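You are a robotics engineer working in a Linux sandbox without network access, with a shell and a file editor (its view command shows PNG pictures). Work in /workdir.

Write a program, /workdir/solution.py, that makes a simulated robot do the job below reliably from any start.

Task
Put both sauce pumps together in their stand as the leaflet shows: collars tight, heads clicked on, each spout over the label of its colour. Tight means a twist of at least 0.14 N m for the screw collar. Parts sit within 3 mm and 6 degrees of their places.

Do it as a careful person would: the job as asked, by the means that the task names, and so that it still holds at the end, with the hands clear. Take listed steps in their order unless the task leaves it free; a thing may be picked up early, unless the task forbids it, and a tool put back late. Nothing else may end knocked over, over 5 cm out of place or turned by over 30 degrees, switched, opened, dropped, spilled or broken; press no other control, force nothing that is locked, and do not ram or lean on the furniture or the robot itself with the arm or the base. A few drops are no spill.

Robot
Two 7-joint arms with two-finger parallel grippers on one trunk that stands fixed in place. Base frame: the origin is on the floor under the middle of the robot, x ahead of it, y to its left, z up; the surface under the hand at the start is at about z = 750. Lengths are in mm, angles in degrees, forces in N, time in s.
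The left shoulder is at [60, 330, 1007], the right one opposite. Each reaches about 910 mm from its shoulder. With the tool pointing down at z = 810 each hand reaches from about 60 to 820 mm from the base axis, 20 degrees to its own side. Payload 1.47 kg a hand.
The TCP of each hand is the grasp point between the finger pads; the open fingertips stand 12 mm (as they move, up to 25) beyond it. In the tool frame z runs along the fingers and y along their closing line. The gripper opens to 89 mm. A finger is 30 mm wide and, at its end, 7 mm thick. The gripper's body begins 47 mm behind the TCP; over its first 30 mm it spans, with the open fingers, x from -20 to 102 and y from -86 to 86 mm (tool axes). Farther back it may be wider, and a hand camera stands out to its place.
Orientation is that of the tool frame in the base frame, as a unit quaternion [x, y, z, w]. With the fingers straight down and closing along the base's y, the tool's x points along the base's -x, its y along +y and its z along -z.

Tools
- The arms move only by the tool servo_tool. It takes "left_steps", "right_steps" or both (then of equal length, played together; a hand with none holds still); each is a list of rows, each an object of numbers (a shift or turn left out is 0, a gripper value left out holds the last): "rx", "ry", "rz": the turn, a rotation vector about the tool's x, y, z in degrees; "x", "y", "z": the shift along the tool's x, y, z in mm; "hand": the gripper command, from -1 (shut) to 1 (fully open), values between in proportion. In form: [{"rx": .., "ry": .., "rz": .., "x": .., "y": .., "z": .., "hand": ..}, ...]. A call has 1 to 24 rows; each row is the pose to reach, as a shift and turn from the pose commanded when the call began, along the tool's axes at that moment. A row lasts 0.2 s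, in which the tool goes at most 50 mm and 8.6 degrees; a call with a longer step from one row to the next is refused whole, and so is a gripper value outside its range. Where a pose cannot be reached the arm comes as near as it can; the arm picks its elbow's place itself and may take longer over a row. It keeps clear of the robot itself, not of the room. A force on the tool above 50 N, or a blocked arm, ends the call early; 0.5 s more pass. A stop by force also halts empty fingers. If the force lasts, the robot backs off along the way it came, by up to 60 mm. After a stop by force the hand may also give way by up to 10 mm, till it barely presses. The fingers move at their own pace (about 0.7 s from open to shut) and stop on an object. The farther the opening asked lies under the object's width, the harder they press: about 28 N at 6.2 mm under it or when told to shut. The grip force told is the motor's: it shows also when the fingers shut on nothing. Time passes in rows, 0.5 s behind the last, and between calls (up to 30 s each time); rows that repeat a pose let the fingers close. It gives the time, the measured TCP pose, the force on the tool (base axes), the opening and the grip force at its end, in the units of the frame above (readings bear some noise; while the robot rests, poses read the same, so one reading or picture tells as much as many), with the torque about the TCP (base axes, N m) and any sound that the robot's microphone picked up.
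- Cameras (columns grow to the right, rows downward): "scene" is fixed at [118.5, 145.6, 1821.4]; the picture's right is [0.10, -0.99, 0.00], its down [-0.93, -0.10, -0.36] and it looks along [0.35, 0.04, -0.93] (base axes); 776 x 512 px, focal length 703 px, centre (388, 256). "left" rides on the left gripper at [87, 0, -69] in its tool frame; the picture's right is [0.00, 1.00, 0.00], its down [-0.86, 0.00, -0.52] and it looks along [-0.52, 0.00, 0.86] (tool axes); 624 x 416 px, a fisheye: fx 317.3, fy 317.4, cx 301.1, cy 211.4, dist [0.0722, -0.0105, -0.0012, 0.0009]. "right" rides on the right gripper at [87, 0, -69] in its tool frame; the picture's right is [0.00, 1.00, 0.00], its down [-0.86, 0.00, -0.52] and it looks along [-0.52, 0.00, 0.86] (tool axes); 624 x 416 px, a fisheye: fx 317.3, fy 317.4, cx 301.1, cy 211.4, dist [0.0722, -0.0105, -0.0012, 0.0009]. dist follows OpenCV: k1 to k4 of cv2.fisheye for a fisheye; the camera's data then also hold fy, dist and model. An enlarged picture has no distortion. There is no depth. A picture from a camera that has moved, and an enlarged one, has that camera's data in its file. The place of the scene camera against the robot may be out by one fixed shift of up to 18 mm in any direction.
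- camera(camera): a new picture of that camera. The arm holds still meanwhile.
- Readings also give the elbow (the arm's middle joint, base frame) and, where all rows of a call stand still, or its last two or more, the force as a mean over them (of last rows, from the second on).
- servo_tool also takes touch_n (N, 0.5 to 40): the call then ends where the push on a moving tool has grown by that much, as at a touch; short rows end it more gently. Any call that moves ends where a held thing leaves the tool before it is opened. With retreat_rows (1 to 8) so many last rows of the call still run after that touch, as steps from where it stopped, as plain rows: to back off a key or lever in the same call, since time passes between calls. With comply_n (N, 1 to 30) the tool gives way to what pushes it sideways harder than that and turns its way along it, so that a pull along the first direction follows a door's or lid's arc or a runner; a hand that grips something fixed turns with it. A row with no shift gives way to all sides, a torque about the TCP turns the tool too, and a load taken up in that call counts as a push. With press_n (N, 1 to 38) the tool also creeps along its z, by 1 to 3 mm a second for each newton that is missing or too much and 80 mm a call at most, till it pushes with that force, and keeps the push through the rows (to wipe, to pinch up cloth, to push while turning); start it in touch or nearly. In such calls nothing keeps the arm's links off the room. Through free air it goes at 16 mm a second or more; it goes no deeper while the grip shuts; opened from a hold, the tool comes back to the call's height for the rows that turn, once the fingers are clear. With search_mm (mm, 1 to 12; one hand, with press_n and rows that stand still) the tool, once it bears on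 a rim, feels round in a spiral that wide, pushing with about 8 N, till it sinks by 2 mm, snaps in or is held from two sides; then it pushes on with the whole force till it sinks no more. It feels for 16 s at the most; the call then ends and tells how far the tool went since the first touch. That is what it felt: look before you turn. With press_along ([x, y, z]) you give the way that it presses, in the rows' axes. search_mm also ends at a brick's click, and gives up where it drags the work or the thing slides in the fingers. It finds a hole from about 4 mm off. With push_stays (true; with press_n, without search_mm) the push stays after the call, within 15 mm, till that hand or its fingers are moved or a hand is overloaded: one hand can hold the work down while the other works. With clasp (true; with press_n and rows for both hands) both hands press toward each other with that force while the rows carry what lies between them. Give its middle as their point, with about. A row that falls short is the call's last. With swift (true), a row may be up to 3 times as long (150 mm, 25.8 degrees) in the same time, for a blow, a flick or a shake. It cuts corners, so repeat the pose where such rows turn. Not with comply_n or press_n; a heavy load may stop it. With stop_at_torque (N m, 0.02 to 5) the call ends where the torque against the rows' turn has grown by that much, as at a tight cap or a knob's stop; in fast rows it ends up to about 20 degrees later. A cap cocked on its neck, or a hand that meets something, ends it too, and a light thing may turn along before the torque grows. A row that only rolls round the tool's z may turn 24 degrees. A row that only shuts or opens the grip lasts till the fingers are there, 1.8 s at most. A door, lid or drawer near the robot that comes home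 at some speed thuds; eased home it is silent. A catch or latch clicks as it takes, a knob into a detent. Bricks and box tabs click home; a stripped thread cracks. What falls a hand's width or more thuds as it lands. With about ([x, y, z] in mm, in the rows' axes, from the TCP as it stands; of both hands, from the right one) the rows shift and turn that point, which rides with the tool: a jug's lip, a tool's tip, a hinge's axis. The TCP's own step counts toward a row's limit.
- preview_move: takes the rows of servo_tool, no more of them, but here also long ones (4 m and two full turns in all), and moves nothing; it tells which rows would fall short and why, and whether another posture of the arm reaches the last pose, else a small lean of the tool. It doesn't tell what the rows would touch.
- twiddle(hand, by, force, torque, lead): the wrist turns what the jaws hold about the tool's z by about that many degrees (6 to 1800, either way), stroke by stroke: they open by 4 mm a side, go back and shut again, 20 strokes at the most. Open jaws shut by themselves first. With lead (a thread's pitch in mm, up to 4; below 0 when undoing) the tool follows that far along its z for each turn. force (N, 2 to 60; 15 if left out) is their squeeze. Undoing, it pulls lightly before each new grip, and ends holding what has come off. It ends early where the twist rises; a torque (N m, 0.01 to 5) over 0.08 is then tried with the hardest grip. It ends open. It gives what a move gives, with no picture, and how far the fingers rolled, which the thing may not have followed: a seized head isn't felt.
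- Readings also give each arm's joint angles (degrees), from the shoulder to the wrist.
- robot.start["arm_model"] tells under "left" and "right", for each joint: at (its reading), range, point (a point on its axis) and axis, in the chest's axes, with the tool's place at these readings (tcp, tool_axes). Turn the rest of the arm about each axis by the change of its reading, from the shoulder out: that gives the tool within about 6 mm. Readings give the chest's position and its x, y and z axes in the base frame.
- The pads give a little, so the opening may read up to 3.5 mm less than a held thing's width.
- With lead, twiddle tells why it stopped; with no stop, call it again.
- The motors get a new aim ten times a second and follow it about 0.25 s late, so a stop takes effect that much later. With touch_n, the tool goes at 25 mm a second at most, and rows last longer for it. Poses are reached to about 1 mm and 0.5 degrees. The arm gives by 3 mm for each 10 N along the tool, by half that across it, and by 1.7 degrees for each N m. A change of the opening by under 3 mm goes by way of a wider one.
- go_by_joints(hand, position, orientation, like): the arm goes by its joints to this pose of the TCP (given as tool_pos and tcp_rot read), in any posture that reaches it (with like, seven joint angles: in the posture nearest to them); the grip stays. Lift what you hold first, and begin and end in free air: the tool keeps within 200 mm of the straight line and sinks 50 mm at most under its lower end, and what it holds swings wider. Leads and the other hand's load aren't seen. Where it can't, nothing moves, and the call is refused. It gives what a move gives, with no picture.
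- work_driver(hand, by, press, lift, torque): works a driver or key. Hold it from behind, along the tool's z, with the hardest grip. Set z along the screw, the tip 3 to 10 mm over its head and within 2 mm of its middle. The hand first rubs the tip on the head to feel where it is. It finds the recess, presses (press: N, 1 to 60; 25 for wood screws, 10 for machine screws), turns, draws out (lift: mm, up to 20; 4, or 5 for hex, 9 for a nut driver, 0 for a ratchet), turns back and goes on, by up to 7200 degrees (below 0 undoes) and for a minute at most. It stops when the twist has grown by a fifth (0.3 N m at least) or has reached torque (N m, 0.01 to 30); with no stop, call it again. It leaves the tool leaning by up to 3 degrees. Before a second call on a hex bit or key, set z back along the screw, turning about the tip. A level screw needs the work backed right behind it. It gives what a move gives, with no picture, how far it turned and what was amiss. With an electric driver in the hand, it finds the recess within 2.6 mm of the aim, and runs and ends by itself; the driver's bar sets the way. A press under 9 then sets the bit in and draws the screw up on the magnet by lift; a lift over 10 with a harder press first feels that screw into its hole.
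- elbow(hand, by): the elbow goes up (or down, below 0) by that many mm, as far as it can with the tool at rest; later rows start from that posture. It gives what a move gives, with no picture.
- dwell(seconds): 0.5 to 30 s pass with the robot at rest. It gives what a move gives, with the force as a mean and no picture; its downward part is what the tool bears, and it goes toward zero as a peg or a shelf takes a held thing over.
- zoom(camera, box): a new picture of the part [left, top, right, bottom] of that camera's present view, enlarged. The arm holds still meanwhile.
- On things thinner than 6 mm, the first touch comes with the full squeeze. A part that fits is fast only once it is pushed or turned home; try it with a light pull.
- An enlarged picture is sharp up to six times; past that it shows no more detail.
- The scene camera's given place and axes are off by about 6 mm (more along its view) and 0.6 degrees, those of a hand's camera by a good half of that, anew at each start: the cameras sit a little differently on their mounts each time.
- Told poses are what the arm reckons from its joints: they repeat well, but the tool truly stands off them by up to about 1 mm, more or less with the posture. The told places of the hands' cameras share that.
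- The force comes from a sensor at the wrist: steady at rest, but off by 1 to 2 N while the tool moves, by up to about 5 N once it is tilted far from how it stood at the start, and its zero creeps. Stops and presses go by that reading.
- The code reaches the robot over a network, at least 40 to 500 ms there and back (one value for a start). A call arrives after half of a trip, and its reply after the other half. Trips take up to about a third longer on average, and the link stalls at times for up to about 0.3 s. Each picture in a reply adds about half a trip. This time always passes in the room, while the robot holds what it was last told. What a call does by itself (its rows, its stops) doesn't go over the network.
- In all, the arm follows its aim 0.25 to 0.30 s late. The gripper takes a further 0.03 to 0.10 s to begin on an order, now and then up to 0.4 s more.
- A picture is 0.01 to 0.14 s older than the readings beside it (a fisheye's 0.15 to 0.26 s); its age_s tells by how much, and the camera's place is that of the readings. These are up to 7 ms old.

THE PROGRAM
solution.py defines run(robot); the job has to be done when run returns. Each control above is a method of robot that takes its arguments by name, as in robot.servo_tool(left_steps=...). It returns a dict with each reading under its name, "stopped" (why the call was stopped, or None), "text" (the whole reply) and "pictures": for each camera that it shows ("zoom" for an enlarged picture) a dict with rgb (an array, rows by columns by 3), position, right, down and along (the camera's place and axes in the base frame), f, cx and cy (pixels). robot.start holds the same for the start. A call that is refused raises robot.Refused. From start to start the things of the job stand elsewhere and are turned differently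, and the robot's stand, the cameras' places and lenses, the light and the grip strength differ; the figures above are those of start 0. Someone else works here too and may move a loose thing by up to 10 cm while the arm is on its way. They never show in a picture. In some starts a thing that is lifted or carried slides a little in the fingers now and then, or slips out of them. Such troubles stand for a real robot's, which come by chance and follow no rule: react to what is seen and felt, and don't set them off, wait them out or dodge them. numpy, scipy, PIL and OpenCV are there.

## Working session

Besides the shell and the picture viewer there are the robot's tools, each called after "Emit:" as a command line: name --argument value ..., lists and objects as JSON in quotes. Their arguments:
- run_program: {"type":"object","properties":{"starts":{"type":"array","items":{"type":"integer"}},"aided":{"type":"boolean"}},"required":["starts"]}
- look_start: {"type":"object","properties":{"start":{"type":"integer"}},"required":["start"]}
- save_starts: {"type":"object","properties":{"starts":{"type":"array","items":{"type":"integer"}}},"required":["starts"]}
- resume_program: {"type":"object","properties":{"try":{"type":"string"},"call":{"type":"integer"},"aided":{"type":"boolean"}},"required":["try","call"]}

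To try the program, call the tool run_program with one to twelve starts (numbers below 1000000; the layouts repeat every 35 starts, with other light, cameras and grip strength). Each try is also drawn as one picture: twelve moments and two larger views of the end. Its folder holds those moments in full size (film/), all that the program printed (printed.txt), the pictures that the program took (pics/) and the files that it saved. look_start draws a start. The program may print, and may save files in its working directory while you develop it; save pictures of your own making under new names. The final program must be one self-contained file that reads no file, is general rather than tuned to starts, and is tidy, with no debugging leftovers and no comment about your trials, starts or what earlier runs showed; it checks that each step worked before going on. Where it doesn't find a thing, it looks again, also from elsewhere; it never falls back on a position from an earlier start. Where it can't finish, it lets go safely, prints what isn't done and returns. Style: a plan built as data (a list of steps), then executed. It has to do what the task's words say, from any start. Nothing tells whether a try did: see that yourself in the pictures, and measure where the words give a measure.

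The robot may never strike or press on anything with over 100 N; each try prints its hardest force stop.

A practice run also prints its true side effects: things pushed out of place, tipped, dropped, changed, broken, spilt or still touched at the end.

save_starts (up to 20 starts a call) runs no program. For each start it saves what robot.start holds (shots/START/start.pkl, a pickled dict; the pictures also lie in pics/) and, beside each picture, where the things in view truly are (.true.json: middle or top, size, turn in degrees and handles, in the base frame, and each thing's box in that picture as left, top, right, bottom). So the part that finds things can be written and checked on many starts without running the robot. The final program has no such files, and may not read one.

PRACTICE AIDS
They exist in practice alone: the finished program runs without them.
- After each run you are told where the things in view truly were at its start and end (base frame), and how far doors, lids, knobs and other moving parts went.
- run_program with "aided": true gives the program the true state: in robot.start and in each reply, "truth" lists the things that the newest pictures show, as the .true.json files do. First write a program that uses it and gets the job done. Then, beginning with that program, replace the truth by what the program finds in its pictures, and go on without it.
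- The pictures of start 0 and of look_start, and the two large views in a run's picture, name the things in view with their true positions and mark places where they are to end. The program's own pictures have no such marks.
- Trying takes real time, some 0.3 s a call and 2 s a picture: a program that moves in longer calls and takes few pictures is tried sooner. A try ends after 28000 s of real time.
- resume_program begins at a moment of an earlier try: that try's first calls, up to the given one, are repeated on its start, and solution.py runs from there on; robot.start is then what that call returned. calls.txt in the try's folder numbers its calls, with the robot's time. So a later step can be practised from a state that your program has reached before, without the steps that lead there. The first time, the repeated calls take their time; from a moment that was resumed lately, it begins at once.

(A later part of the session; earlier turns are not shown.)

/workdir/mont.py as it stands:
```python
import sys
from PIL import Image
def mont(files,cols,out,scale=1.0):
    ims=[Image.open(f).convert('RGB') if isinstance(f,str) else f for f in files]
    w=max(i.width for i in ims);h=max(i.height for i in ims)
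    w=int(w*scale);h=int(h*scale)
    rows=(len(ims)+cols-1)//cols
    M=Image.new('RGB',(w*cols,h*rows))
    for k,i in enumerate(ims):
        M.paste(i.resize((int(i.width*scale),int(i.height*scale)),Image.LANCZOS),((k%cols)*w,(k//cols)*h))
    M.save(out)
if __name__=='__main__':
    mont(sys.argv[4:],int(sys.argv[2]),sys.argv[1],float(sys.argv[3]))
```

```bash
cd /workdir; sed -n 1,290p src/k_skills.py
```

```text
# ---------------------------------------------------------------- moving about and looking

def anywhere(places):
    return np.ones(places.shape[:-1], bool)


class Worker:
    """The robot with what it knows of the scene."""

    def __init__(self, robot):
        self.robot, self.scene = robot, Scene()
        self.hands = [Hand(robot, "left"), Hand(robot, "right")]
        self.chance = np.random.default_rng(1)

    def travel(self, hand, target):
        """Bring the tool to a pose over the top of everything, with the other arm out of the way."""
        for other in self.hands:
            if other is not hand and not other.parked:
                self.park(other)
        self.cross(hand, target)

    def cross(self, hand, target):
        hand.parked = False
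        joints = hand.chain.solve(target)[0][0]
        floor = self.scene.skyline(hand.arc(joints, 30)[:, :3, 3], 130) + (25 if hand.load else 60)
        start, end = hand.above(hand.pose, floor), hand.above(target, floor)
        if hand.miss(start) > 3:
            hand.glide(start)
        joints = hand.chain.solve(end, joints)[0][0]
        if hand.load or not hand.jump(end, joints):
            hand.follow([hand.above(tool, floor) for tool in hand.arc(joints, 30)])
        if hand.miss(target) > 3:
            hand.glide(target)
        if hand.miss(target) > 15:
            raise Trouble(f"the {hand.side} arm fell short of its aim")

    def park(self, hand):
        side = 55 * hand.outward
        self.cross(hand, tool_pose(hand.chain.shoulder + 330 * heading(side) + 110 * Z, side - 90 * hand.outward))
        hand.parked = True

    def take_post(self, hand, tools):
        """Go to the first of some poses that the arm reaches well, to look from there; tells whether there is one."""
        reached = hand.chain.solve(np.array(tools))[1]
        reached &= [hand.bearing(carry(tool, -330 * Z))[1] > 230 for tool in tools]
        if reached.any():
            tool = tools[reached.argmax()]
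            self.travel(hand, hand.above(tool, self.scene.skyline(tool[None, :3, 3], 130) + 30))
            if hand.gap > 5:
                hand.grip(0)
        return reached.any()

    @property
    def sighted(self):
        """The hands whose cameras' true places are known."""
        return [hand for hand in self.hands if hand.lens.known] or self.hands

    def hands_for(self, place):
        """The hands, the handier one for a place first."""
        return sorted(self.sighted, key=lambda hand: max(520, hand.bearing(place)[1]) + 100 * hand.parked)

    def view_from(self, eyes):
        """Wide pictures downward from near these places."""
        hands = self.hands if self.scene.area is None else self.sighted
        views, nearest = [], [min(hands, key=lambda hand: hand.bearing(eye)[1]) for eye in eyes]
        for hand in sorted(hands, key=lambda hand: hand.parked):
            waiting = [eye for eye, other in zip(eyes, nearest) if other is hand]
            while waiting:
                eye = waiting.pop(np.linalg.norm(np.array(waiting) - hand.pose[:3, 3], axis=1).argmin())
                side, way = 1 if len(views) // 2 % 2 else -1, hand.bearing(eye)[0]
                tools = [camera_pose(eye - back * heading(way), way + side * turn, pitch) for back in (0, 50, 100)
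                         for turn, pitch in ((60, 25), (90, 20), (120, 15), (40, 25), (20, 30), (0, 40))]
                if self.take_post(hand, tools):
                    views.append(hand.zoom((0, -0.2), 0.8))
        return views

    def close_ups(self, points):
        """Enlarged pictures of some points, from either side."""
        views, centre = [], points.mean(axis=0)
        hand = self.hands_for(centre)[0]
        for side in (-1, 1):
            tools = [tool_pose((0, 0, 0), hand.bearing(centre)[0] + side * turn, pitch)
                     for turn, pitch in ((70, 0), (110, 0), (140, -10), (40, 15), (150, -20), (15, 35))]
            if self.take_post(hand, [moved(tool, centre - carry(tool @ MOUNT, (0, -30, 290))) for tool in tools]):
                views.append(hand.look_at(points, 30))
        return views

    def survey(self):
        """Look over the whole table: first near the robot, then round the parts found, then beyond them."""
        grid = np.array([(320 + 165 * i, 190 * (j + i % 2 / 2), 0) for i in range(-2, 5) for j in range(-5, 7)])
        grid += self.chance.uniform(-22, 22, grid.shape) * (1, 1, 0)
        distance = np.min([np.linalg.norm((grid - hand.chain.shoulder)[:, :2], axis=1) for hand in self.hands], axis=0)
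        scene, views, unseen = self.scene, [], (distance > 240) & (distance < 900)
        area = scene.area
        for margin, height in ((0, 1130), (100, 1130), (230, 1190))[area is not None:]:
            if area is None:
                wanted = (grid[:, 0] > 250) & (distance < 470 + margin) & (np.abs(grid[:, 1] - 50) < 600)
            else:
                wanted = inside(area, grid) > -margin
            views += self.view_from(grid[wanted & unseen] + height * Z)
            unseen &= ~wanted
            if scene.area is None and margin <= 100:
                calibrate(views)
                balance_colours(views)
                scene.stand, scene.loose = None, []
            self.take_in(views, rough=margin == 0)
            if scene.area is None and len(scene.parts) > 2:
                area = np.vstack([part.corners[:, :2] for part in scene.parts])
            if margin and not scene.missing():
                break
        if not scene.stand:
            raise Trouble("the stand was not found")
        if scene.area is None:
            scene.area, scene.mats = area, find_mats(views, area)

    def look_round(self, place):
        """Look again at all that lies near a place."""
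        first = self.chance.uniform(0, 72)
        views = self.view_from([place * (1, 1, 0) + 115 * heading(first + 72 * k) + 1090 * Z for k in range(5)])
        if len(views) > 2:
            self.take_in(views, lambda places: np.linalg.norm(places[..., :2] - place[:2], axis=-1) < 190)

    def take_in(self, views, concerned=anywhere, rough=False):
        """Bring the scene up to date from wide pictures, and look closer at what they leave in doubt."""
        scene, volume = self.scene, Volume(views)
        scene.renew_clutter(volume.cloud, concerned)
        self.find_stand(volume, views, concerned)
        hints = []
        for part in [part for part in scene.loose if concerned(part.middle) and len(views_of(part.middle, views)) > 2]:
            scene.loose.remove(part)
            seen = identify(part.kind, part.frame, views_of(part.middle, views), scene.parts)
            unmoved = seen.belief > 0.8 and np.linalg.norm(seen.middle - part.middle) < 4 and abs(seen.tilt - part.tilt) < 15
            (scene.loose if unmoved else hints).append(seen)
        hints += [examine(part.kind, part.frame, views_of(part.middle, views), (2, 2, 3, 2, 2, 3), scene.parts)
                  for part in scene.open_seats() if part.kind in scene.missing() and part.kind.name not in SUNK]
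        settled = scene.area is not None
        searches = [(("likely",), ()), (("unlikely",), ())][:2 - rough]
        if settled:
            searches += [(("likely", "unlikely"), deck[::-1]) for deck in scene.decks()] + [(("tumbled",), ())]
        for number, (ways, where) in enumerate(searches):
            for kind, count in scene.missing().items():
                groups = [rests for way in ways for rests in getattr(kind, way) if kind is not KINDS["stand"]]
                hints += candidates(volume, views, kind, groups, count, scene.parts, *where)
            self.accept(hints, views, SEEN if rough else np.inf if settled or number else PLAIN)
            hints = []
        scene.renew_clutter(volume.cloud, concerned)

    def find_stand(self, volume, views, concerned):
        scene, kind, seen = self.scene, KINDS["stand"], []
        if scene.stand:
            near = views_of(scene.stand.middle, views)
            if len(near) < 3 or not concerned(scene.stand.middle):
                return
            seen = [identify(kind, scene.stand.frame, near, scene.fitted)]
        if not seen or seen[0].belief < SEEN:
            seen += candidates(volume, views, kind, kind.likely, 1, [])
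        best = max(seen, key=by_merit, default=None)
        if best and best.belief >= SEEN:
            scene.place_stand(best.frame)

    def accept(self, hints, views, plain):
        """Take the best of some possible parts into the scene, as far as their kinds are missing."""
        scene, refuted = self.scene, []
        for part in sorted(hints, key=by_merit, reverse=True):
            alike = [other for other in refuted if other.kind is part.kind]
            if not part.possible or part.kind not in scene.missing() or any(map(part.overlaps, scene.parts + alike)):
                continue
            if part.belief >= plain:
                scene.loose.append(part)
            elif plain > SEEN and len(alike) < 2:
                seen = scrutinise(part, self.close_ups(part.corners), scene.parts)
                afar = examine(part.kind, seen.frame, views_of(seen.middle, views), (1, 1, 1.5, 1, 1, 1), scene.parts, 4)
                real = seen.possible and seen.belief >= NEAR and afar.belief >= 0.9 * min(1, part.belief)
                scene.loose.append(seen) if real and not any(map(seen.overlaps, scene.parts)) else refuted.append(part)

    def refit(self, part, views, slack, anchor=None, blockers=None):
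        """The part as the views show it: near where it is thought to be, or else farther off."""
        blockers = self.scene.others(part) if blockers is None else blockers
        near = examine(part.kind, part.frame, views, slack, blockers, 4, anchor)
        rivals = [examine(part.kind, part.frame, views, 2.5 * np.array(slack), blockers, 10, anchor)]
        rivals += [examine(part.kind, near.frame @ twin, views, slack, blockers, 4, anchor) for twin in part.kind.twins[:2]]
        return max([near] + rivals, key=lambda seen: seen.belief * (1.1 if seen is near else 1))

    def track(self, part, views):
        """Correct a loose part's pose; gives the move by which it was out."""
        seen = self.refit(part, views, (1.5, 1.5, 1.5, 2, 2, 2))
        if seen.belief < NEAR or belief_in(seen.kind, seen.frame, views[-1:], self.scene.others(part)) < SEEN:
            self.scene.loose.remove(part)
            raise Trouble(f"the {part.kind.name} is not where it was thought to be", part.middle)
        move, part.frame = part.kind.displacement(part.frame, seen.frame), seen.frame
        return move

    def track_load(self, hand, view):
        """Correct the load's pose in the fingers, where it may have slid or swung."""
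        kind, closing, slack = hand.load.kind, hand.pose[:3, 1], (1.5, 0.4, 1.2, 1, 3, 2)
        anchor = hand.pose @ shift(z=finger_tip(hand.gap) - 6)
        seen = self.refit(Part(kind, hand.held), [view], slack, anchor, ())
        slides = [moved(anchor @ spin(Y, swing) @ inverse(anchor) @ hand.held, -drop * unit(Z - closing[2] * closing))
                  for drop in (0, 6, 12, 18, 24) for swing in ((0,) if kind.name == "ball" else (-30, -15, 0, 15, 30))]
        slid = max((examine(kind, frame, [view], (2.5, 0.4, 2.5, 1, 6, 2), (), 8, anchor) for frame in slides),
                   key=lambda part: part.belief)
        if slid.belief > 1.2 * seen.belief:
            seen = self.refit(slid, [view], slack, anchor, ())
        if seen.belief < SEEN:
            raise Trouble(f"the {kind.name} does not lie in the fingers as it should")
        hand.load.frame = inverse(hand.pose) @ seen.frame

    def track_fitted(self, part, views):
        """Correct the pose of the stand or of a part in it, and take the rest along; gives the part's move."""
        scene, top = self.scene, part.shape.corners[:, 2].max()
        if part.kind.name == "plunger":
            part.frame = next(scene.seat("plunger", colour) for colour, pump in scene.pumps.items() if part in pump.values())
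            seen = self.refit(part, views, (0.4, 0.4, 0.6, 1.5, 1.5, 1), aligned(part.frame) @ shift(z=6))
        else:
            sway = 2 if "head" in part.kind.name else 0.3
            seen = self.refit(part, views, (1.5, 1.5, 0.6, sway, sway, 1), aligned(part.frame) @ shift(z=top))
        if seen.belief < SEEN:
            raise Trouble(f"the {part.kind.name} is not where it was thought to be", scene.stand.middle)
        move = part.kind.displacement(part.frame, seen.frame)
        if part is scene.stand:
            scene.place_stand(seen.frame)
            return move
        if part.kind.name != "plunger":
            scene.place_stand(moved(scene.stand.frame, (seen.frame - part.frame)[:3, 3] * (1, 1, 0)))
        part.frame = seen.frame
        return move


# ---------------------------------------------------------------- handling the parts

TOUCH = 4.0
FEELING = [(0, 0, 0), (1.2, 0, 0), (-1.2, 0, 0), (0, 1.1, 2), (0, -1.1, -2), (2.4, 0, -3), (-2.4, 0, 3)]
MOST_GRASPS = 6
TWIST = 0.25  # N m
THREAD = 7.0  # how far a collar sinks till it is tight


def tool_for(hand, frame):
    """The tool's pose that brings the load to a pose."""
    nominal = frame @ hand.load.grasp
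    return hand.load.kind.displacement(nominal @ hand.load.frame, frame) @ nominal


def lowest_tip(tool, width):
    return carry(tool, fingertips([width])[0])[:, 2].min()


class Fitter(Worker):
    """The robot's skills with the pumps' parts."""

    def __init__(self, robot):
        super().__init__(robot)
        self.failed = []  # grasps that did not work

    def close_in(self, hand, part, tool, width, track):
        """Come in round a part with open fingers, looking on the way; gives the tool's pose round it."""
        views = []
        self.travel(hand, hand.above(tool @ shift(z=-HOVER), TABLE + 125))
        hand.grip(width + OPENING + 8)
        for back in (HOVER, 40):
            if views and hand.glide(hand.above(tool @ shift(z=-back), TABLE), 10, touch_n=TOUCH)["stopped"]:
                raise Trouble(f"something is in the way of the {part.kind.name}", part.middle)
            views.append(hand.look_at(part.corners, 12))
            tool = track(part, views) @ tool
        soles = carry(tool, fingertips([width])[0])
        tool = moved(tool, np.clip(1.2 - (soles[:, 2] - self.scene.ground(soles)).min(), 0, 2) * Z)
        hand.grip(width + OPENING)
        stops = self.snug_way(hand, part, tool) if width + 4 > OPEN_GAP else [tool @ shift(z=-30), tool]
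        hand.follow([step for a, b in zip([hand.pose] + stops, stops) for step in straight(a, b, 4, 2)], touch_n=TOUCH)
        if hand.miss(stops[-1]) > 4:
            raise Trouble(f"the fingers did not get round the {part.kind.name}", part.middle)
        return tool

    def snug_way(self, hand, part, tool):
        """The way round a part that all but fills the opening: one finger nudges it along, then the other comes down."""
        side = min((1, -1), key=lambda side: hand.stretch(tool @ spin(X, 8 * side)) + self.chance.uniform(0, 60))
        tip = shift(0, side * OPEN_GAP / 2, finger_tip(OPEN_GAP))
        slant, level = tip @ spin(X, 8 * side) @ inverse(tip), np.eye(4)
        edge = (part.corners[:, 2].max() - 4.5 - lowest_tip(tool, OPEN_GAP)) / tool[2, 2]
        steps = (3.5, edge - 15, slant), (3.5, edge, slant), *[(-2.5, edge, slant)] * 2, *[(-2.5, edge, level)] * 2, (-2.5, 0, level)
        return [tool @ shift(0, side * y, z) @ turn for y, z, turn in steps]

    def pinch(self, hand, part, width):
        hand.grip(0)
        if not -4.5 < hand.gap - width < 3.5:
            raise Trouble(f"the fingers did not close well on the {part.kind.name}", part.middle)

    def draw_back(self, hand, width):
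```

```bash
cd /workdir; sed -n 290,530p src/k_skills.py; cat src/l_main.py; cat exp/devlog.py exp/drops.py
```

```text
    def draw_back(self, hand, width):
        """Open the fingers and take them away."""
        hand.grip(width + OPENING)
        hand.glide(hand.above(hand.pose @ shift(z=-70), TABLE), 15)

    def pick(self, move):
        hand, part = move.hand, move.part
        grasp = inverse(squared(part)) @ move.tool
        tool = self.close_in(hand, part, move.tool, move.width, self.track)
        self.pinch(hand, part, move.width)
        gripped = hand.pose
        hand.glide(moved(gripped, 6 * Z), 3)
        if np.linalg.norm(hand.force - hand.tare) > part.kind.weight + 1.7:
            hand.glide(gripped, 3)
            raise Trouble(f"something else comes along with the {part.kind.name}", part.middle)
        self.scene.loose.remove(part)
        centred = shift(y=-(inverse(gripped) @ tool)[1, 3]) @ inverse(gripped) @ part.frame
        hand.load = Load(part.kind, centred, grasp=grasp, width=move.width, origin=squared(part))
        hand.glide(moved(hand.pose, 20 * Z), 8)

    def let_go(self, hand):
        """Give up the load; gives the part, where it was let go."""
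        part, width, hand.load = Part(hand.load.kind, hand.held), hand.load.width, None
        self.scene.loose.append(part)
        self.draw_back(hand, width)
        return part

    def set_down(self, hand, frame):
        """Set the load down on the table; one that has swung far in the fingers goes down as it hangs."""
        def tool_at(height):
            tool, planned = tool_for(hand, frame), frame @ hand.load.grasp
            if angle(tool[:3, 2], planned[:3, 2]) > 30 or hand.stretch(tool) > REACH + 3:
                tool = hand.above(planned, Part(hand.load.kind, frame).corners[:, 2].min())
            return moved(tool, height * Z)

        self.travel(hand, tool_at(25))
        view = hand.look_at(carry(hand.held, hand.load.shape.corners), 10)
        with contextlib.suppress(Trouble):
            self.track_load(hand, view)
        hand.glide(tool_at(8), 5, touch_n=TOUCH)
        hand.glide(tool_at(-6), 1.5, touch_n=3)
        return self.let_go(hand)

    def line_up(self, hand, name, colour, tool_at):
        """Bring the load over its seat and see how both truly stand: first from beside it, then from just above it."""
        scene, views, guides, entry = self.scene, [], self.scene.guides(name, colour), -SEATS[name].stem
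        floor = scene.skyline(guides[0].middle[None], 170) + 20
        over = tool_at(entry - 45)
        self.travel(hand, hand.above(moved(over, -55 * unit(over[:3, 0] * (1, 1, 0))), floor))
        for near in (False, True):
            if near:
                hand.glide(hand.above(tool_at(entry - 45), floor))
                if hand.glide(tool_at(entry - 9), 10, touch_n=TOUCH)["stopped"]:
                    raise Trouble(f"something is in the way of the {name}", scene.stand.middle)
            rim = carry(scene.mouth(name, colour), hand.load.shape.corners * (1, 1, 0))
            view = hand.look_at(np.vstack([carry(hand.held, hand.load.shape.corners), rim]), 14)
            views.append(view.behind(hand.load))
            self.track_load(hand, view)
            found = [self.track_guide(guide, views) for guide in guides]
        if not any(found):
            raise Trouble(f"the {guides[0].kind.name} is not where it was thought to be", scene.stand.middle)

    def track_guide(self, part, views):
        """As `track_fitted`, but only tells whether the part was seen."""
        try:
            self.track_fitted(part, views)
        except Trouble:
            return False
        return True

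    def insert(self, hand, name, colour, target):
        """Take the load to its seat and let it go there."""
        scene, seat = self.scene, SEATS[name]
        variant = inverse(scene.seat(name, colour)) @ target
        entry = -seat.stem

        def tool_at(depth, trial=(0, 0, 0)):
            mouth = scene.mouth(name, colour)
            aside = trial[0] * np.cross(hand.pose[:3, 1], -Z) + trial[1] * hand.pose[:3, 1]
            if seat.stem:
                aside += (scene.mouth("head", colour) - mouth)[:3, 3] * np.clip((-depth - 4) / 10, 0, 1)
            return tool_for(hand, moved(mouth @ shift(z=-depth) @ spin(Z, trial[2]) @ variant, aside * (1, 1, 0)))

        def depth_now():
            return -(inverse(scene.mouth(name, colour)) @ hand.held @ inverse(variant))[2, 3]

        for _ in range(2):
            self.line_up(hand, name, colour, tool_at)
            room = lowest_tip(tool_at(0), hand.load.width) - scene.mouth(name, colour)[2, 3] - seat.tips
            if room < seat.depth - seat.drop - 5:
                raise Trouble(f"the {name} sits too deep in the fingers")
            last = room if seat.drop and room < seat.depth + 3 else seat.depth + 3
            enough, start = min(last, seat.depth) - 3, min(entry, last) - 4
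            for trial in FEELING:
                hand.glide(tool_at(start, trial), 5)
                depths = [start]
                while depths[-1] < last:
                    slow = depths[-1] < entry + 8 or depths[-1] > last - 12 or seat.stem
                    depths.append(min(last, depths[-1] + (2 if slow else 5)))
                hand.follow([tool_at(depth, trial) for depth in depths], touch_n=TOUCH)
                if (name == "head" and depth_now() > 2.5 and self.click(hand)) or depth_now() >= enough:
                    return self.let_go(hand)
                start = max(depth_now() - 3, entry - 4) if name != "head" else -4
            if depth_now() >= 20:
                return self.let_go(hand)
        raise Trouble(f"the {name} did not go in")

    def click(self, hand):
        """Press the head in the fingers down on its stem; tells whether it was heard to click."""
        down = -self.scene.stand.frame[:3, 2]
        for force in (14, 22, 30):
            text = hand.glide(moved(hand.pose, 34 * down), 1.5, touch_n=force)["text"]
            if "snap" in text or "click" in text:
                return True
        return False

    def bore_is_blue(self, colour):
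        """Look straight down a barrel: its wall mirrors the ball, unless the spring is in between."""
        scene = self.scene
        eye = carry(scene.mouth("ball", colour), 165 * Z)
        for hand in self.hands_for(eye):
            ways = (60, 20), (-60, 20), (100, 15), (-100, 15), (30, 25), (0, 25), (0, 35)
            if self.take_post(hand, [camera_pose(eye, hand.bearing(eye)[0] + turn, pitch) for turn, pitch in ways]):
                view = hand.look_at(carry(scene.mouth("ball", colour), 20 * circle(8)))
                self.track_fitted(scene.pumps[colour]["barrel"], [view])
                rings = carry(scene.mouth("ball", colour), np.array([7.8 * circle(48), 12.3 * circle(48)]))
                wall, rim = np.log(np.median(view.colours(rings), axis=1) + 5)
                return (wall - rim) @ (-1, 0, 1) > 0.45
        raise Trouble("the barrel cannot be looked into")

    def is_seated(self, name, colour):
        """Whether a part is in this seat; one that is not accounted for may have gone down the barrel."""
        scene, kind = self.scene, kind_for(name, colour)
        if name in scene.pumps[colour]:
            return True
        if name in SUNK and kind in scene.missing() and self.bore_is_blue(colour) == (name == "ball"):
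            scene.loose.append(Part(kind, scene.seat(name, colour)))
        for part in (part for part in scene.loose if part.kind is kind):
            if (np.abs(scene.misfit(part, name, colour)) <= SEATS[name].tolerance).all():
                scene.install(part, name, colour)
                return True
        return False

    def fit_part(self, name, colour):
        """Find a part and put it in its seat, taking it anew on the way where that is needed."""
        scene, kind = self.scene, kind_for(name, colour)
        for _ in range(MOST_GRASPS):
            if self.is_seated(name, colour):
                return
            options = [next_move(scene, self.sighted, part, name, colour, self.failed)
                       for part in scene.loose if part.kind is kind]
            options = [option for option in options if option[0]]
            if not options:
                raise Lost(f"no {kind.name} is in sight that can be taken")
            move, final = min(options, key=lambda option: option[0].cost)
            self.failed.append(move.tool)
            self.pick(move)
            part = self.insert(move.hand, name, colour, move.target) if final else self.set_down(move.hand, move.target)
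            self.failed.pop()
            if final and name in SUNK:
                scene.loose.remove(part)
            elif final and name == "head":
                scene.install(part, name, colour)
            else:
                if final and name == "plunger":
                    part.frame = scene.seat(name, colour)
                elif not final:
                    part.frame = kind.settled(part.frame)
                self.track(part, [move.hand.look_at(part.corners, 12)])
        raise Trouble(f"the {name} would not stay in its seat")

    def reach_round(self, part, height, width, yaws):
        """Put the fingers of the handier hand round a fitted part, as straight from above as it reaches; gives that hand."""
        centre = aligned(part.frame, self.scene.stand.frame[:3, 2]) @ shift(z=height + 6)
        options = []
        for hand, lean in itertools.product(self.sighted, range(5)):
            tip = pose(None, centre[:3, 3])
            tilted = tip @ spin(heading(hand.bearing(centre[:3, 3])[0] - 90), lean) @ inverse(tip) @ centre
            tools = np.array([tilted @ tool_pose((0, 0, finger_tip(width) - 6), yaw) for yaw in yaws])
            joints, reached = hand.chain.solve(tools @ shift(z=-10))
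            options += [(100 * lean + hand.stretch(tool) / 10 + abs(q[6]) / 2, hand, tool)
                        for q, tool in zip(joints[reached], tools[reached])]
        if not options:
            raise Trouble(f"the {part.kind.name} is out of reach")
        _, hand, tool = min(options, key=lambda option: option[0])
        hand.glide(aligned(self.close_in(hand, part, tool, width, self.track_fitted), tool[:3, 2]))
        return hand

    def tighten(self, colour):
        """Screw a collar down till it is tight; one that binds on the way is undone, to be put on anew."""
        self.fit_part("collar", colour)
        scene, collar = self.scene, self.scene.pumps[colour]["collar"]
        hand, rolled = self.reach_round(collar, 4, 37.2, ALL_ROUND), 0.0
        for _ in range(3):
            reply = hand.checked(self.robot.twiddle(hand=hand.side, by=720, force=20, torque=TWIST, lead=2), True)
            rolled += reply["fingers rolled"]
            if reply["stopped"]:
                break
        sunk = min(rolled / 180, THREAD + scene.misfit(collar, "collar", colour)[2])
        collar.frame = collar.frame @ shift(z=-sunk)
        self.draw_back(hand, 37.2)
        views = [hand.look_at(collar.corners, 16)]
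        for part in (scene.pumps[colour]["barrel"], collar):
            self.track_guide(part, views)
        low = scene.misfit(collar, "collar", colour)[2] < 2 - THREAD
        if low and "torque" in (reply["stopped"] or ""):
            return
        if not low:
            hand = self.reach_round(collar, 4, 37.2, ALL_ROUND)
            hand.checked(self.robot.twiddle(hand=hand.side, by=-min(rolled + 180, 1260), force=40, lead=-2), True)
            self.draw_back(hand, 37.2)
            collar.frame = scene.seat("collar", colour)
        raise Trouble("the collar did not go down tight")

    def aim_spout(self, colour):
        """See how a head sits, and turn it till it is level with its spout over the label."""
        scene, head = self.scene, self.scene.pumps[colour]["head"]
        for allowed in (2.5, 3.5, 4.5, 5.5):
            views = self.close_ups(np.vstack([scene.stand.corners, head.corners]))
            for part in (scene.stand, head):
                self.track_fitted(part, views)
            error = scene.misfit(head, "head", colour)[3:]
            if np.linalg.norm(error * (0.7, 0.7, 1)) < allowed:
                return
            hand = self.reach_round(head, 11, 32.9, (0, 180))
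            self.pinch(hand, head, 32.9)
            cap = head.frame @ shift(z=21)
            move = pose(scene.seat("head", colour)[:3, :3], cap[:3, 3]) @ inverse(cap)
            hand.glide(move @ hand.pose, touch_n=10)
            head.frame = move @ head.frame
            self.draw_back(hand, 32.9)
        raise Trouble("the spout would not stay over its label")


# ---------------------------------------------------------------- the plan

@dataclass(frozen=True)
class Step:
    words: str
    skill: object
    arguments: tuple = ()


def make_plan():
    """The leaflet's steps in their order, each done for both pumps."""
    plan = [Step("find the stand and the parts", Fitter.survey)]
    for name, colour in itertools.product(SEATS, POCKETS):
        plan.append(Step(f"fit the {name} of the {colour} pump", Fitter.fit_part, (name, colour)))
        if name == "collar":
            plan.append(Step(f"tighten the collar of the {colour} pump", Fitter.tighten, (colour,)))
    return plan + [Step(f"see that the {colour} spout is over its label", Fitter.aim_spout, (colour,)) for colour in POCKETS]


ATTEMPTS, SEARCHES = 12, 3


def free_hands(fitter):
    """Put back what is held, and draw the open fingers away."""
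    for hand in (hand for hand in fitter.hands if not hand.parked):
        if hand.load:
            fitter.set_down(hand, hand.load.origin)
        elif hand.pose[2, 3] < TABLE + 230:
            fitter.draw_back(hand, hand.gap)


def carry_out(fitter, step):
    """Do a step, looking again after each trouble; tells whether it is done."""
    troubles, places = [], []
    while len(troubles) < ATTEMPTS and sum(isinstance(trouble, Lost) for trouble in troubles) <= SEARCHES:
        try:
            if troubles:
                free_hands(fitter)
            while places:
                fitter.look_round(places.pop())
            if troubles and isinstance(troubles[-1], Lost):
                fitter.survey()
            step.skill(fitter, *step.arguments)
            return True
        except (Trouble, fitter.robot.Refused) as trouble:
            print(f"While trying to {step.words}: {trouble}.")
            troubles.append(trouble)
            if getattr(trouble, "place", None) is not None:
                places.append(trouble.place)
    return False


def run(robot):
    fitter, plan = Fitter(robot), make_plan()
    while plan and carry_out(fitter, plan[0]):
        plan.pop(0)
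    with contextlib.suppress(Trouble, robot.Refused):
        free_hands(fitter)
        for hand in sorted(fitter.hands, key=lambda hand: hand.parked):
            fitter.park(hand)
    print("Not done: " + "; ".join(step.words for step in plan) if plan else "Both pumps are put together.")
# ======================= development logging (not part of the final program)
import pickle, time, traceback
np.set_printoptions(precision=1, suppress=True, linewidth=220)
LOG=open('log.txt','w'); REC=dict(views=[],fits=[],scenes=[],states=[],truth=[]); ST=dict(clock=0,calls=0,depth=0,truth=[])
NAMES={'pump stand':'stand','sauce jar':'jar','jar lid':'lid','pump barrel':'barrel','valve ball':'ball','pump spring':'spring','pump plunger':'plunger','screw collar':'collar','red pump head':'red head','green pump head':'green head'}
def log(*a): print(f"{ST['clock']:6.0f} #{ST['calls']:<4d}"+'  '*ST['depth'],*a,file=LOG,flush=True)
class Spy:
    def __init__(s,r): s._r=r; s.start=r.start; s.Refused=r.Refused
    def __getattr__(s,name):
        def call(**k):
            try: rep=getattr(s._r,name)(**k)
            except s.Refused as e:
                ST['calls']+=1; log('REFUSED',name,str(e)[:200]); raise
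            ST['calls']+=1; ST['clock']=rep.get('clock',ST['clock'])
            if rep.get('truth') and name in('zoom','camera'): ST['truth']=rep['truth']
            extra=[l.replace("(left hand)","").replace("(right hand)","").replace("the force on the tool changed by as much as was asked","TOUCH").split("; the commanded pose")[0][:110] for l in rep['text'].split('\n') if l and not l.startswith(('left_','right_','chest','left joints','right joints','clock','pictures','truth'))]
            if name not in('zoom','dwell') and (extra or 'touch_n' in k):
                side=k.get('hand') or ('left' if 'left_steps' in k else 'right')
                log('.',name,np.array(rep[side+'_tool_pos']),'F',np.array(rep[side+'_contact_force']),'gap',rep[side+'_finger_gap'],extra)
            return rep
        return call
def pack(p): return (p.kind.name,p.frame.copy(),p.belief)
def pack_scene(S): return dict(parts=[pack(p) for p in S.parts],stand=S.stand and pack(S.stand),loose=[pack(p) for p in S.loose],pumps={c:{n:pack(p) for n,p in d.items()} for c,d in S.pumps.items()},clutter=S.clutter.astype('f4'),mats=S.mats,area=S.area)
def vs_truth(p):
    c=[t for t in ST['truth'] if NAMES.get(t['name'])==p.kind.name]
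    if not c: return ''
    t=min(c,key=lambda t:np.linalg.norm(p.middle-t['centre']))
    return f"err {p.middle-t['centre']} truetilt {t['tilt']}"
def hook(cls,name,before=None,after=None):
    f=getattr(cls,name)
    def g(*a,**k):
        if before:
            m=before(*a,**k)
            if m is not None: log(name,m)
        ST['depth']+=bool(before)
        try: r=f(*a,**k)
        finally: ST['depth']-=bool(before)
        if after: after(r,*a,**k)
        return r
    setattr(cls,name,g)
def _zoom(v,h,*a):
    v.index=len(REC['views']); REC['views'].append(dict(side=h.side,told=v.told,matrix=v.matrix,tool=v.tool,gap=v.gap,call=ST['calls'],load=h.load and pack(h.load),truth=ST['truth'],wide=a[1]==0.8))
hook(Hand,'zoom',after=_zoom)
def _refit(r,w,part,views,slack,anchor=None,blockers=None):
    d=part.kind.displacement(part.frame,r.frame)
    REC['fits'].append(dict(guess=pack(part),result=pack(r),views=[v.index for v in views],slack=slack,anchor=anchor,held=blockers==(),blockers=[pack(p) for p in (w.scene.others(part) if blockers is None else blockers)],behind=[len(v.own_solids)>11 for v in views]))
    log(f"fit{len(REC['fits'])-1} v{views[-1].index} {'held ' if blockers==() else ''}{part.kind.name} b={r.belief:.2f} d={r.middle-part.middle} r={turn_of(d)} tilt {r.tilt:.1f}",vs_truth(r))
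hook(Worker,'refit',after=_refit)
def _took(r,w,views,*a,**k):
    S=w.scene; REC['scenes'].append(dict(pack_scene(S),views=[v.index for v in views]))
    log(f"scene{len(REC['scenes'])-1} {len(views)} views:",' '.join(f"{p.kind.name[:3] if 'head' not in p.kind.name else p.kind.name[0]+'h'}:{p.belief:.1f}"+(f"(t{p.tilt:.0f})" if p.tilt>3 else '') for p in S.loose),'missing',{k.name:n for k,n in S.missing().items()})
hook(Worker,'take_in',after=_took)
_scrutinise=scrutinise
def scrutinise(part,views,blockers):
    r=_scrutinise(part,views,blockers)
    if views:
        REC['fits'].append(dict(guess=pack(part),result=pack(r),views=[v.index for v in views],slack=None,anchor=None,held=False,blockers=[pack(p) for p in blockers],behind=[False]*len(views)))
        log(f"fit{len(REC['fits'])-1} v{views[-1].index} closer {r.kind.name} b={part.belief:.2f}>{r.belief:.2f} at {r.middle} tilt {r.tilt:.0f}",vs_truth(r))
    return r
hook(Worker,'look_round',before=lambda w,p:p)
hook(Fitter,'pick',before=lambda w,m:f"{m.part.kind.name} {m.part.middle} t{m.part.tilt:.0f} cost {m.cost:.1f} {m.hand.side} tilt {angle(m.tool[:3,2],-Z):.0f} yaw {yaw_of(m.tool):.0f} tip {carry(inverse(squared(m.part))@m.tool,[0,0,finger_tip(m.width)])} w{m.width}",after=lambda r,w,m:log('  gap',m.hand.gap,'sq',m.hand.squeeze))
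hook(Fitter,'pinch',after=lambda r,w,h,p,width:ST.update(weigh=True))
def _glided(r,h,*a,**k):
    if ST.pop('weigh',None): log('weigh',h.force-h.tare,f'{np.linalg.norm(h.force-h.tare):.1f}','gap',h.gap)
hook(Hand,'glide',after=_glided)
hook(Fitter,'insert',before=lambda w,h,n,c,t:f"{n} {c} {t[:3,3]}")
hook(Fitter,'set_down',before=lambda w,h,f,**k:f"{f[:3,3]} tilt {angle(f[:3,2],Z):.0f}")
hook(Fitter,'let_go',before=lambda w,h,*a:f"foot {h.held[:3,3]}")
hook(Fitter,'bore_is_blue',before=lambda w,c:c,after=lambda r,w,c:log('blue',r))
hook(Scene,'install',before=lambda S,p,n,c:f"{n} {c} misfit {S.misfit(p,n,c)}")
hook(Fitter,'aim_spout',after=lambda r,w,c:log('spout',c,w.scene.misfit(w.scene.pumps[c]['head'],'head',c),'collar',w.scene.misfit(w.scene.pumps[c]['collar'],'collar',c)))
_carry_out=carry_out
def carry_out(f,step):
    REC['offsets']={h.side:h.lens.offset for h in f.hands}; REC['gains']={h.side:h.lens.gains for h in f.hands}
    REC['states'].append(dict(call=ST['calls'],step=step.words,scene=pack_scene(f.scene),parked=[h.parked for h in f.hands]))
    log('==',step.words); return _carry_out(f,step)
_print=print
def print(*a,**k):
    if 'file' not in k: log('!!',*a)
    _print(*a,**k)
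_run=run
def run(robot):
    t0=time.time()
    try: _run(Spy(robot))
    except BaseException: log(traceback.format_exc()); raise
    finally:
        REC['lens']={s:{k:v for k,v in robot.start['pictures'][s].items()} for s in('left','right')}
        pickle.dump(REC,open('rec.pkl','wb')); _print('sim',ST['clock'],'real',round(time.time()-t0),'cpu',round(time.process_time()),'calls',ST['calls'],'views',len(REC['views']))
# ======================= development: lets go of parts on the way, to practise the recovery
_dice=np.random.default_rng(int(time.time()*1000)%100000); DROP=dict(p=0.2,left=3,rows=None)
def _picked(r,w,m):
    DROP['rows']=int(_dice.integers(1,26)) if DROP['left'] and _dice.uniform()<DROP['p'] else None
hook(Fitter,'pick',after=_picked)
_follow=Hand.follow
def _dropping(h,path,**o):
    path=list(path)
    if h.load and DROP['rows'] is not None:
        if o: DROP['rows']=None
        elif len(path)<DROP['rows']: DROP['rows']-=len(path)
        else:
            _follow(h,path[:DROP['rows']]); DROP['rows']=None; DROP['left']-=1
            log('FORCED DROP',h.load.kind.name,h.held[:3,3])
            h.robot.servo_tool(**{f'{h.side}_steps':[{'hand':min(1,2*(h.load.width+10)/OPEN_GAP-1)}]}); h.robot.dwell(seconds=1); h.grip(0)
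    return _follow(h,path,**o)
Hand.follow=_dropping
```

```bash
cd /workdir; cat lg.sh; ls runs; for d in runs/01[7-9]* runs/02*; do grep -H -B3 "slipped out" $d/log.txt | grep -v "^--" | cut -c1-220 | awk -v d=$d 'BEGIN{f=0} {print}' > /tmp/sl.txt; if [ -s /tmp/sl.txt ]; then echo "== $d"; grep -c "slipped out" $d/log.txt; grep -c "FORCED" $d/log.txt; fi; done 2>/dev/null | paste - - - 
```

```text
#!/bin/bash
# lg.sh run from-pattern nlines
sed -e 's/ (left hand): the force on the tool changed by as much as was asked.*/ TOUCH/; s/ (right hand): the force on the tool changed by as much as was asked.*/ TOUCH/; s/servo_tool //; s/truetilt/tt/' runs/$1/log.txt | grep -v '\] gap [0-9.]* \[\]$' | grep -m1 -A${3:-40} -- "$2" | cut -c1-200 | tr -s ' '
002_start1
004_start1
005_start1
006_start2
007_start14
007_start2
007_start20
008_start2
009_start2
010_start2
011_start2
012_start2
013_start2
014_start2
015_start35
015_start55
016_start21
017_start3
017_start4
017_start5
018_start0
018_start1
018_start10
018_start14
018_start18
018_start2
018_start20
018_start21
018_start24
018_start4
018_start5
018_start9
019_start10
019_start14
019_start18
019_start20
019_start21
019_start9
020_start36
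020_start37
020_start41
020_start42
020_start43
020_start45
020_start46
020_start47
020_start49
020_start53
020_start59
020_start66
021_start13
021_start15
021_start16
021_start17
021_start19
021_start22
021_start27
021_start28
021_start29
021_start33
021_start45
021_start47
== runs/018_start1	1	0
== runs/018_start2	1	0
== runs/019_start14	1	0
== runs/020_start37	5	0
== runs/020_start59	1	0
== runs/021_start13	3	3
== runs/021_start16	3	3
== runs/021_start17	1	2
== runs/021_start19	4	3
== runs/021_start22	4	3
== runs/021_start27	2	2
== runs/021_start28	3	3
== runs/021_start29	3	3
== runs/021_start33	2	3
== runs/021_start45	3	3
== runs/021_start47	2	2
```

```bash
cd /workdir; for d in runs/01[7-9]* runs/02*; do grep -H "left the tool" $d/log.txt | cut -c1-230; done 2>/dev/null | head -70
```

```text
runs/018_start2/log.txt:   770 #281    . servo_tool [761.3 407.3 960.8] F [ 1.3  0.6 -1.4] gap 0.0 ['heard: thud', 'stopped in row 9 : the held thing left the tool']
runs/020_start37/log.txt:   485 #216    . servo_tool [570.1 534.1 911.8] F [0.2 0.2 0.1] gap 0.0 ['stopped in row 4 : the held thing left the tool']
runs/020_start37/log.txt:   551 #253    . servo_tool [567.9 522.7 912.4] F [ 0.3  0.1 -0.1] gap 0.0 ['stopped in row 4 : the held thing left the tool']
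runs/020_start37/log.txt:  1142 #569    . servo_tool [ 655.6   89.1 1000. ] F [-0.4  2.1 -0.3] gap 0.0 ['heard: thud', 'stopped in row 20 : the held thing left the tool']
runs/020_start37/log.txt:  1284 #643    . servo_tool [566.4  65.7 999.5] F [ 0.7  0.2 -0.2] gap 0.0 ['heard: thud', 'stopped in row 13 : the held thing left the tool']
runs/020_start37/log.txt:  1952 #904    . servo_tool [603.9 123.1 990.1] F [ 0.4 -0.1  0.2] gap 0.0 ['heard: thud', 'stopped in row 11 : the held thing left the tool']
runs/020_start59/log.txt:   267 #131    . servo_tool [662.9 536.7 947.9] F [-0.8 -0.9  0.1] gap 0.0 ['stopped in row 3 : the held thing left the tool']
runs/021_start19/log.txt:   364 #180    . servo_tool [592.  315.5 808.7] F [ 0.  -0.4  0. ] gap 0.0 ['stopped in row 3 : the held thing left the tool']
runs/021_start22/log.txt:   476 #197    . servo_tool [528.6 242.6 950.3] F [ 0.3 -1.7 -1.8] gap 0.0 ['heard: thud', 'stopped in row 9 : the held thing left the tool']
```

```bash
cd /workdir; cat devlib.py showfit.py ed.py dev.py; sed -n 1,60p t_plan.py
```

```text
import dev,pickle,time,sys,os,json
globals().update(dev.load())
from PIL import Image,ImageDraw
from mont import mont
np.set_printoptions(precision=2,suppress=True,linewidth=200)
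def loadviews(run,name='views.pkl'):
    R=pickle.load(open(f'runs/{run}/{name}','rb'))
    st=pickle.load(open('shots/0/start.pkl','rb'))
    lens={s:Lens(st['pictures'][s]) for s in ('left','right')}
    out=[]
    for r in R:
        v=View.__new__(View); v.__dict__.update(r); v.lens=lens[r['side']]; out.append(v)
    return out,lens
def overlay(view,items,text='',crop=None,size=500,gain=1.0):
    k=2
    im=cv2.resize(np.clip(255*(np.array(Image.open(view.file).convert("RGB"))/255.)**(1/gain),0,255).astype('u1'),None,fx=k,fy=k,interpolation=cv2.INTER_CUBIC); allp=[]
    for shape,frame,col in items:
        hubs,pl,ways,n=outline_from(shape,frame,view.eye,view.own_solids)
        if not len(pl): continue
        px=(view.project(pl)[0]+.5)*k-.5; allp.append(px)
    if crop and allp:
        P=np.vstack(allp); c=(P.min(0)+P.max(0))/2; h=np.ptp(P,axis=0).max()/2*crop
    else: c=np.array([624.,624]); h=624
    s=size/(2*h); M=np.array([[s,0,size/2-s*c[0]],[0,s,size/2-s*c[1]]])
    im=cv2.warpAffine(cv2.GaussianBlur(im,(0,0),max(.1,.4/s)),M,(size,size))
    for px,(_,_,col) in zip(allp,items):
        for p in px@M[:,:2].T+M[:,2]: cv2.circle(im,(int(p[0]*8),int(p[1]*8)),8,col,-1,cv2.LINE_AA,3)
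    im=Image.fromarray(im); ImageDraw.Draw(im).text((4,4),text,fill=(255,255,0),font_size=15); return im
from truth import things
NAMES={'pump stand':'stand','sauce jar':'jar','jar lid':'lid','pump barrel':'barrel','valve ball':'ball','pump spring':'spring','pump plunger':'plunger','screw collar':'collar','red pump head':'red head','green pump head':'green head'}
def dataset(run):
    V,lens=loadviews(run); V=[v for v in V if v.tag=='survey']
    f=f'runs/{run}/off.pkl'
    if not os.path.exists(f):
        t0=time.time(); ok=calibrate(V); print('calib',ok,time.time()-t0,[(l.offset[:3,3],turn_of(l.offset)) for l in lens.values()])
        pickle.dump({s:l.offset for s,l in lens.items()},open(f,'wb'))
    for s,o in pickle.load(open(f,'rb')).items(): lens[s].offset=o
    T=things(int(run.split('start')[1])%35)
    if os.path.exists(f'runs/{run}/truth.pkl'):
        for t in pickle.load(open(f'runs/{run}/truth.pkl','rb')):
            if not any(o['name']==t['name'] and np.linalg.norm(np.subtract(o['centre'],t['centre']))<8 for o in T): T.append(t)
    return V,[dict(t,name=NAMES[t['name']]) for t in T if t['name'] in NAMES],T
import glob
class Run:
    def __init__(s,name):
        s.name=name; s.R=pickle.load(open(f'runs/{name}/rec.pkl','rb')); s.lens={k:Lens(d) for k,d in s.R['lens'].items()}
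        for k,o in s.R['offsets'].items(): s.lens[k].offset=o
        for k,o in s.R.get('gains',{}).items(): s.lens[k].gains=o
        s.files=sorted(glob.glob(f'runs/{name}/pics/*_zoom.png'),key=lambda f:int(os.path.basename(f).split('_')[0])); s.cache={}
    def view(s,i,behind=False):
        if i not in s.cache:
            r=s.R['views'][i]; v=View.__new__(View); v.__dict__.update(r); v.lens=s.lens[r['side']]; v.index=i; v.file=s.files[i]
            v.shade=np.rint(cv2.GaussianBlur(np.log1p(np.array(Image.open(v.file).convert('RGB'))/np.float32(12)),(0,0),0.7)/SHADE).astype(np.uint8); s.cache[i]=v
        v=s.cache[i]
        return v.behind(unpack(v.load)) if behind and v.load else v
    def fit(s,k):
        f=dict(s.R['fits'][k]); f['views']=[s.view(i,b) for i,b in zip(f['views'],f['behind'])]
        f['guess'],f['result']=unpack(f['guess']),unpack(f['result']); f['blockers']=[unpack(p) for p in f['blockers']]; return f
    def scene(s,d):
        S=Scene(); S.stand=d['stand'] and unpack(d['stand']); S.loose=[unpack(p) for p in d['loose']]; S.pumps={c:{n:unpack(p) for n,p in q.items()} for c,q in d['pumps'].items()}
        S.clutter,S.mats,S.area=d['clutter'].astype(float),d['mats'],d['area']; return S
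def unpack(p): return Part(KINDS[p[0]],p[1],p[2])
def sheet(ims,cols=4,out='v/a.png'):
    w,h=ims[0].size; W=Image.new('RGB',(w*min(cols,len(ims)),h*((len(ims)+cols-1)//cols)))
    for i,im in enumerate(ims): W.paste(im,(w*(i%cols),h*(i//cols)))
    W.save(out)
from devlib import *
ims=[]
for a in sys.argv[1:]:
    if 'start' in a: R=Run(a); continue
    if a[0]=='v': ims.append(overlay(R.view(int(a[1:])),[],f'{R.name} {a}',size=440)); continue
    f=R.fit(int(a)); r=f['result']
    ims.append(overlay(f['views'][-1],[(r.shape,r.frame,(0,255,0))],f'{R.name} fit{a} {r.kind.name} {r.belief:.2f}',crop=1.5,size=440))
sheet(ims)
def sub(f,a,b,n=1):
    f=f if '/' in f or '.' in f else __import__('glob').glob(f'/workdir/src/{f}_*.py')[0]
    s=open(f).read(); assert s.count(a)>=1,(f,a)
    if n: assert s.count(a)==n,(f,a,s.count(a))
    open(f,'w').write(s.replace(a,b))
def block(f,start,end,new):
    f=f if '/' in f or '.' in f else __import__('glob').glob(f'/workdir/src/{f}_*.py')[0]
    s=open(f).read(); assert s.count(start)==1,(f,start,s.count(start)); a=s.index(start); b=s.index(end,a+1) if end else len(s)
    open(f,'w').write(s[:a]+new+s[b:])
import glob,os
def load(upto='z'):
    g={'__name__':'__main__'}
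    for f in sorted(glob.glob('/workdir/'+os.environ.get('SRC','src')+'/*.py')):
        if os.path.basename(f)[0]<=upto: exec(compile(open(f).read(),f,'exec'),g)
    g.pop('__name__')
    return g
from devlib import *
class FakeRobot:
    def __init__(s,n): s.start=pickle.load(open(f'shots/{n%35}/start.pkl','rb'))
def desc(m,part):
    if m is None: return 'None'
    g=inverse(part.frame)@m.tool; t=m.target@inverse(squared(part))@m.tool
    return f'{m.cost:.1f} {m.hand.side[0]} w{m.width} lean {angle(m.tool[:3,2],-Z):.0f}->{angle(t[:3,2],-Z):.0f} tip {carry(g,[0,0,finger_tip(m.width)]).round()} to {m.target[:3,3].round()} t{Part(part.kind,m.target).tilt:.0f}'
def setup(run,state=1):
    R=Run(run); S=R.scene(R.R['states'][state]['scene']); F=FakeRobot(int(run.split('start')[1]))
    for p in S.parts: S.clutter=S.clutter[~p.accounts_for(S.clutter)]
    return S,[Hand(F,'left'),Hand(F,'right')]
def route(S,H,p,name,colour,verbose=True):
    out=[]
    for k in range(5):
        t1=time.time(); m,direct=next_move(S,H,p,name,colour,[])
        out.append(f'{time.time()-t1:.0f}s '+desc(m,p))
        if direct or m is None: break
        p.frame=p.kind.settled(m.target)
    return out
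if __name__=='__main__':
  for run in sys.argv[1:]:
    S,H=setup(run); print(run)
    for name in SEATS:
        for colour in POCKETS:
            c=[p for p in S.loose if p.kind is kind_for(name,colour)]
            if not c: continue
            p=c[0]; print(f'  {name} {p.middle.round()} t{p.tilt:.0f}',' | '.join(route(S,H,p,name,colour)),flush=True)
            S.loose.remove(p); S.pumps[colour][name]=Part(p.kind,S.seat(name,colour))
```

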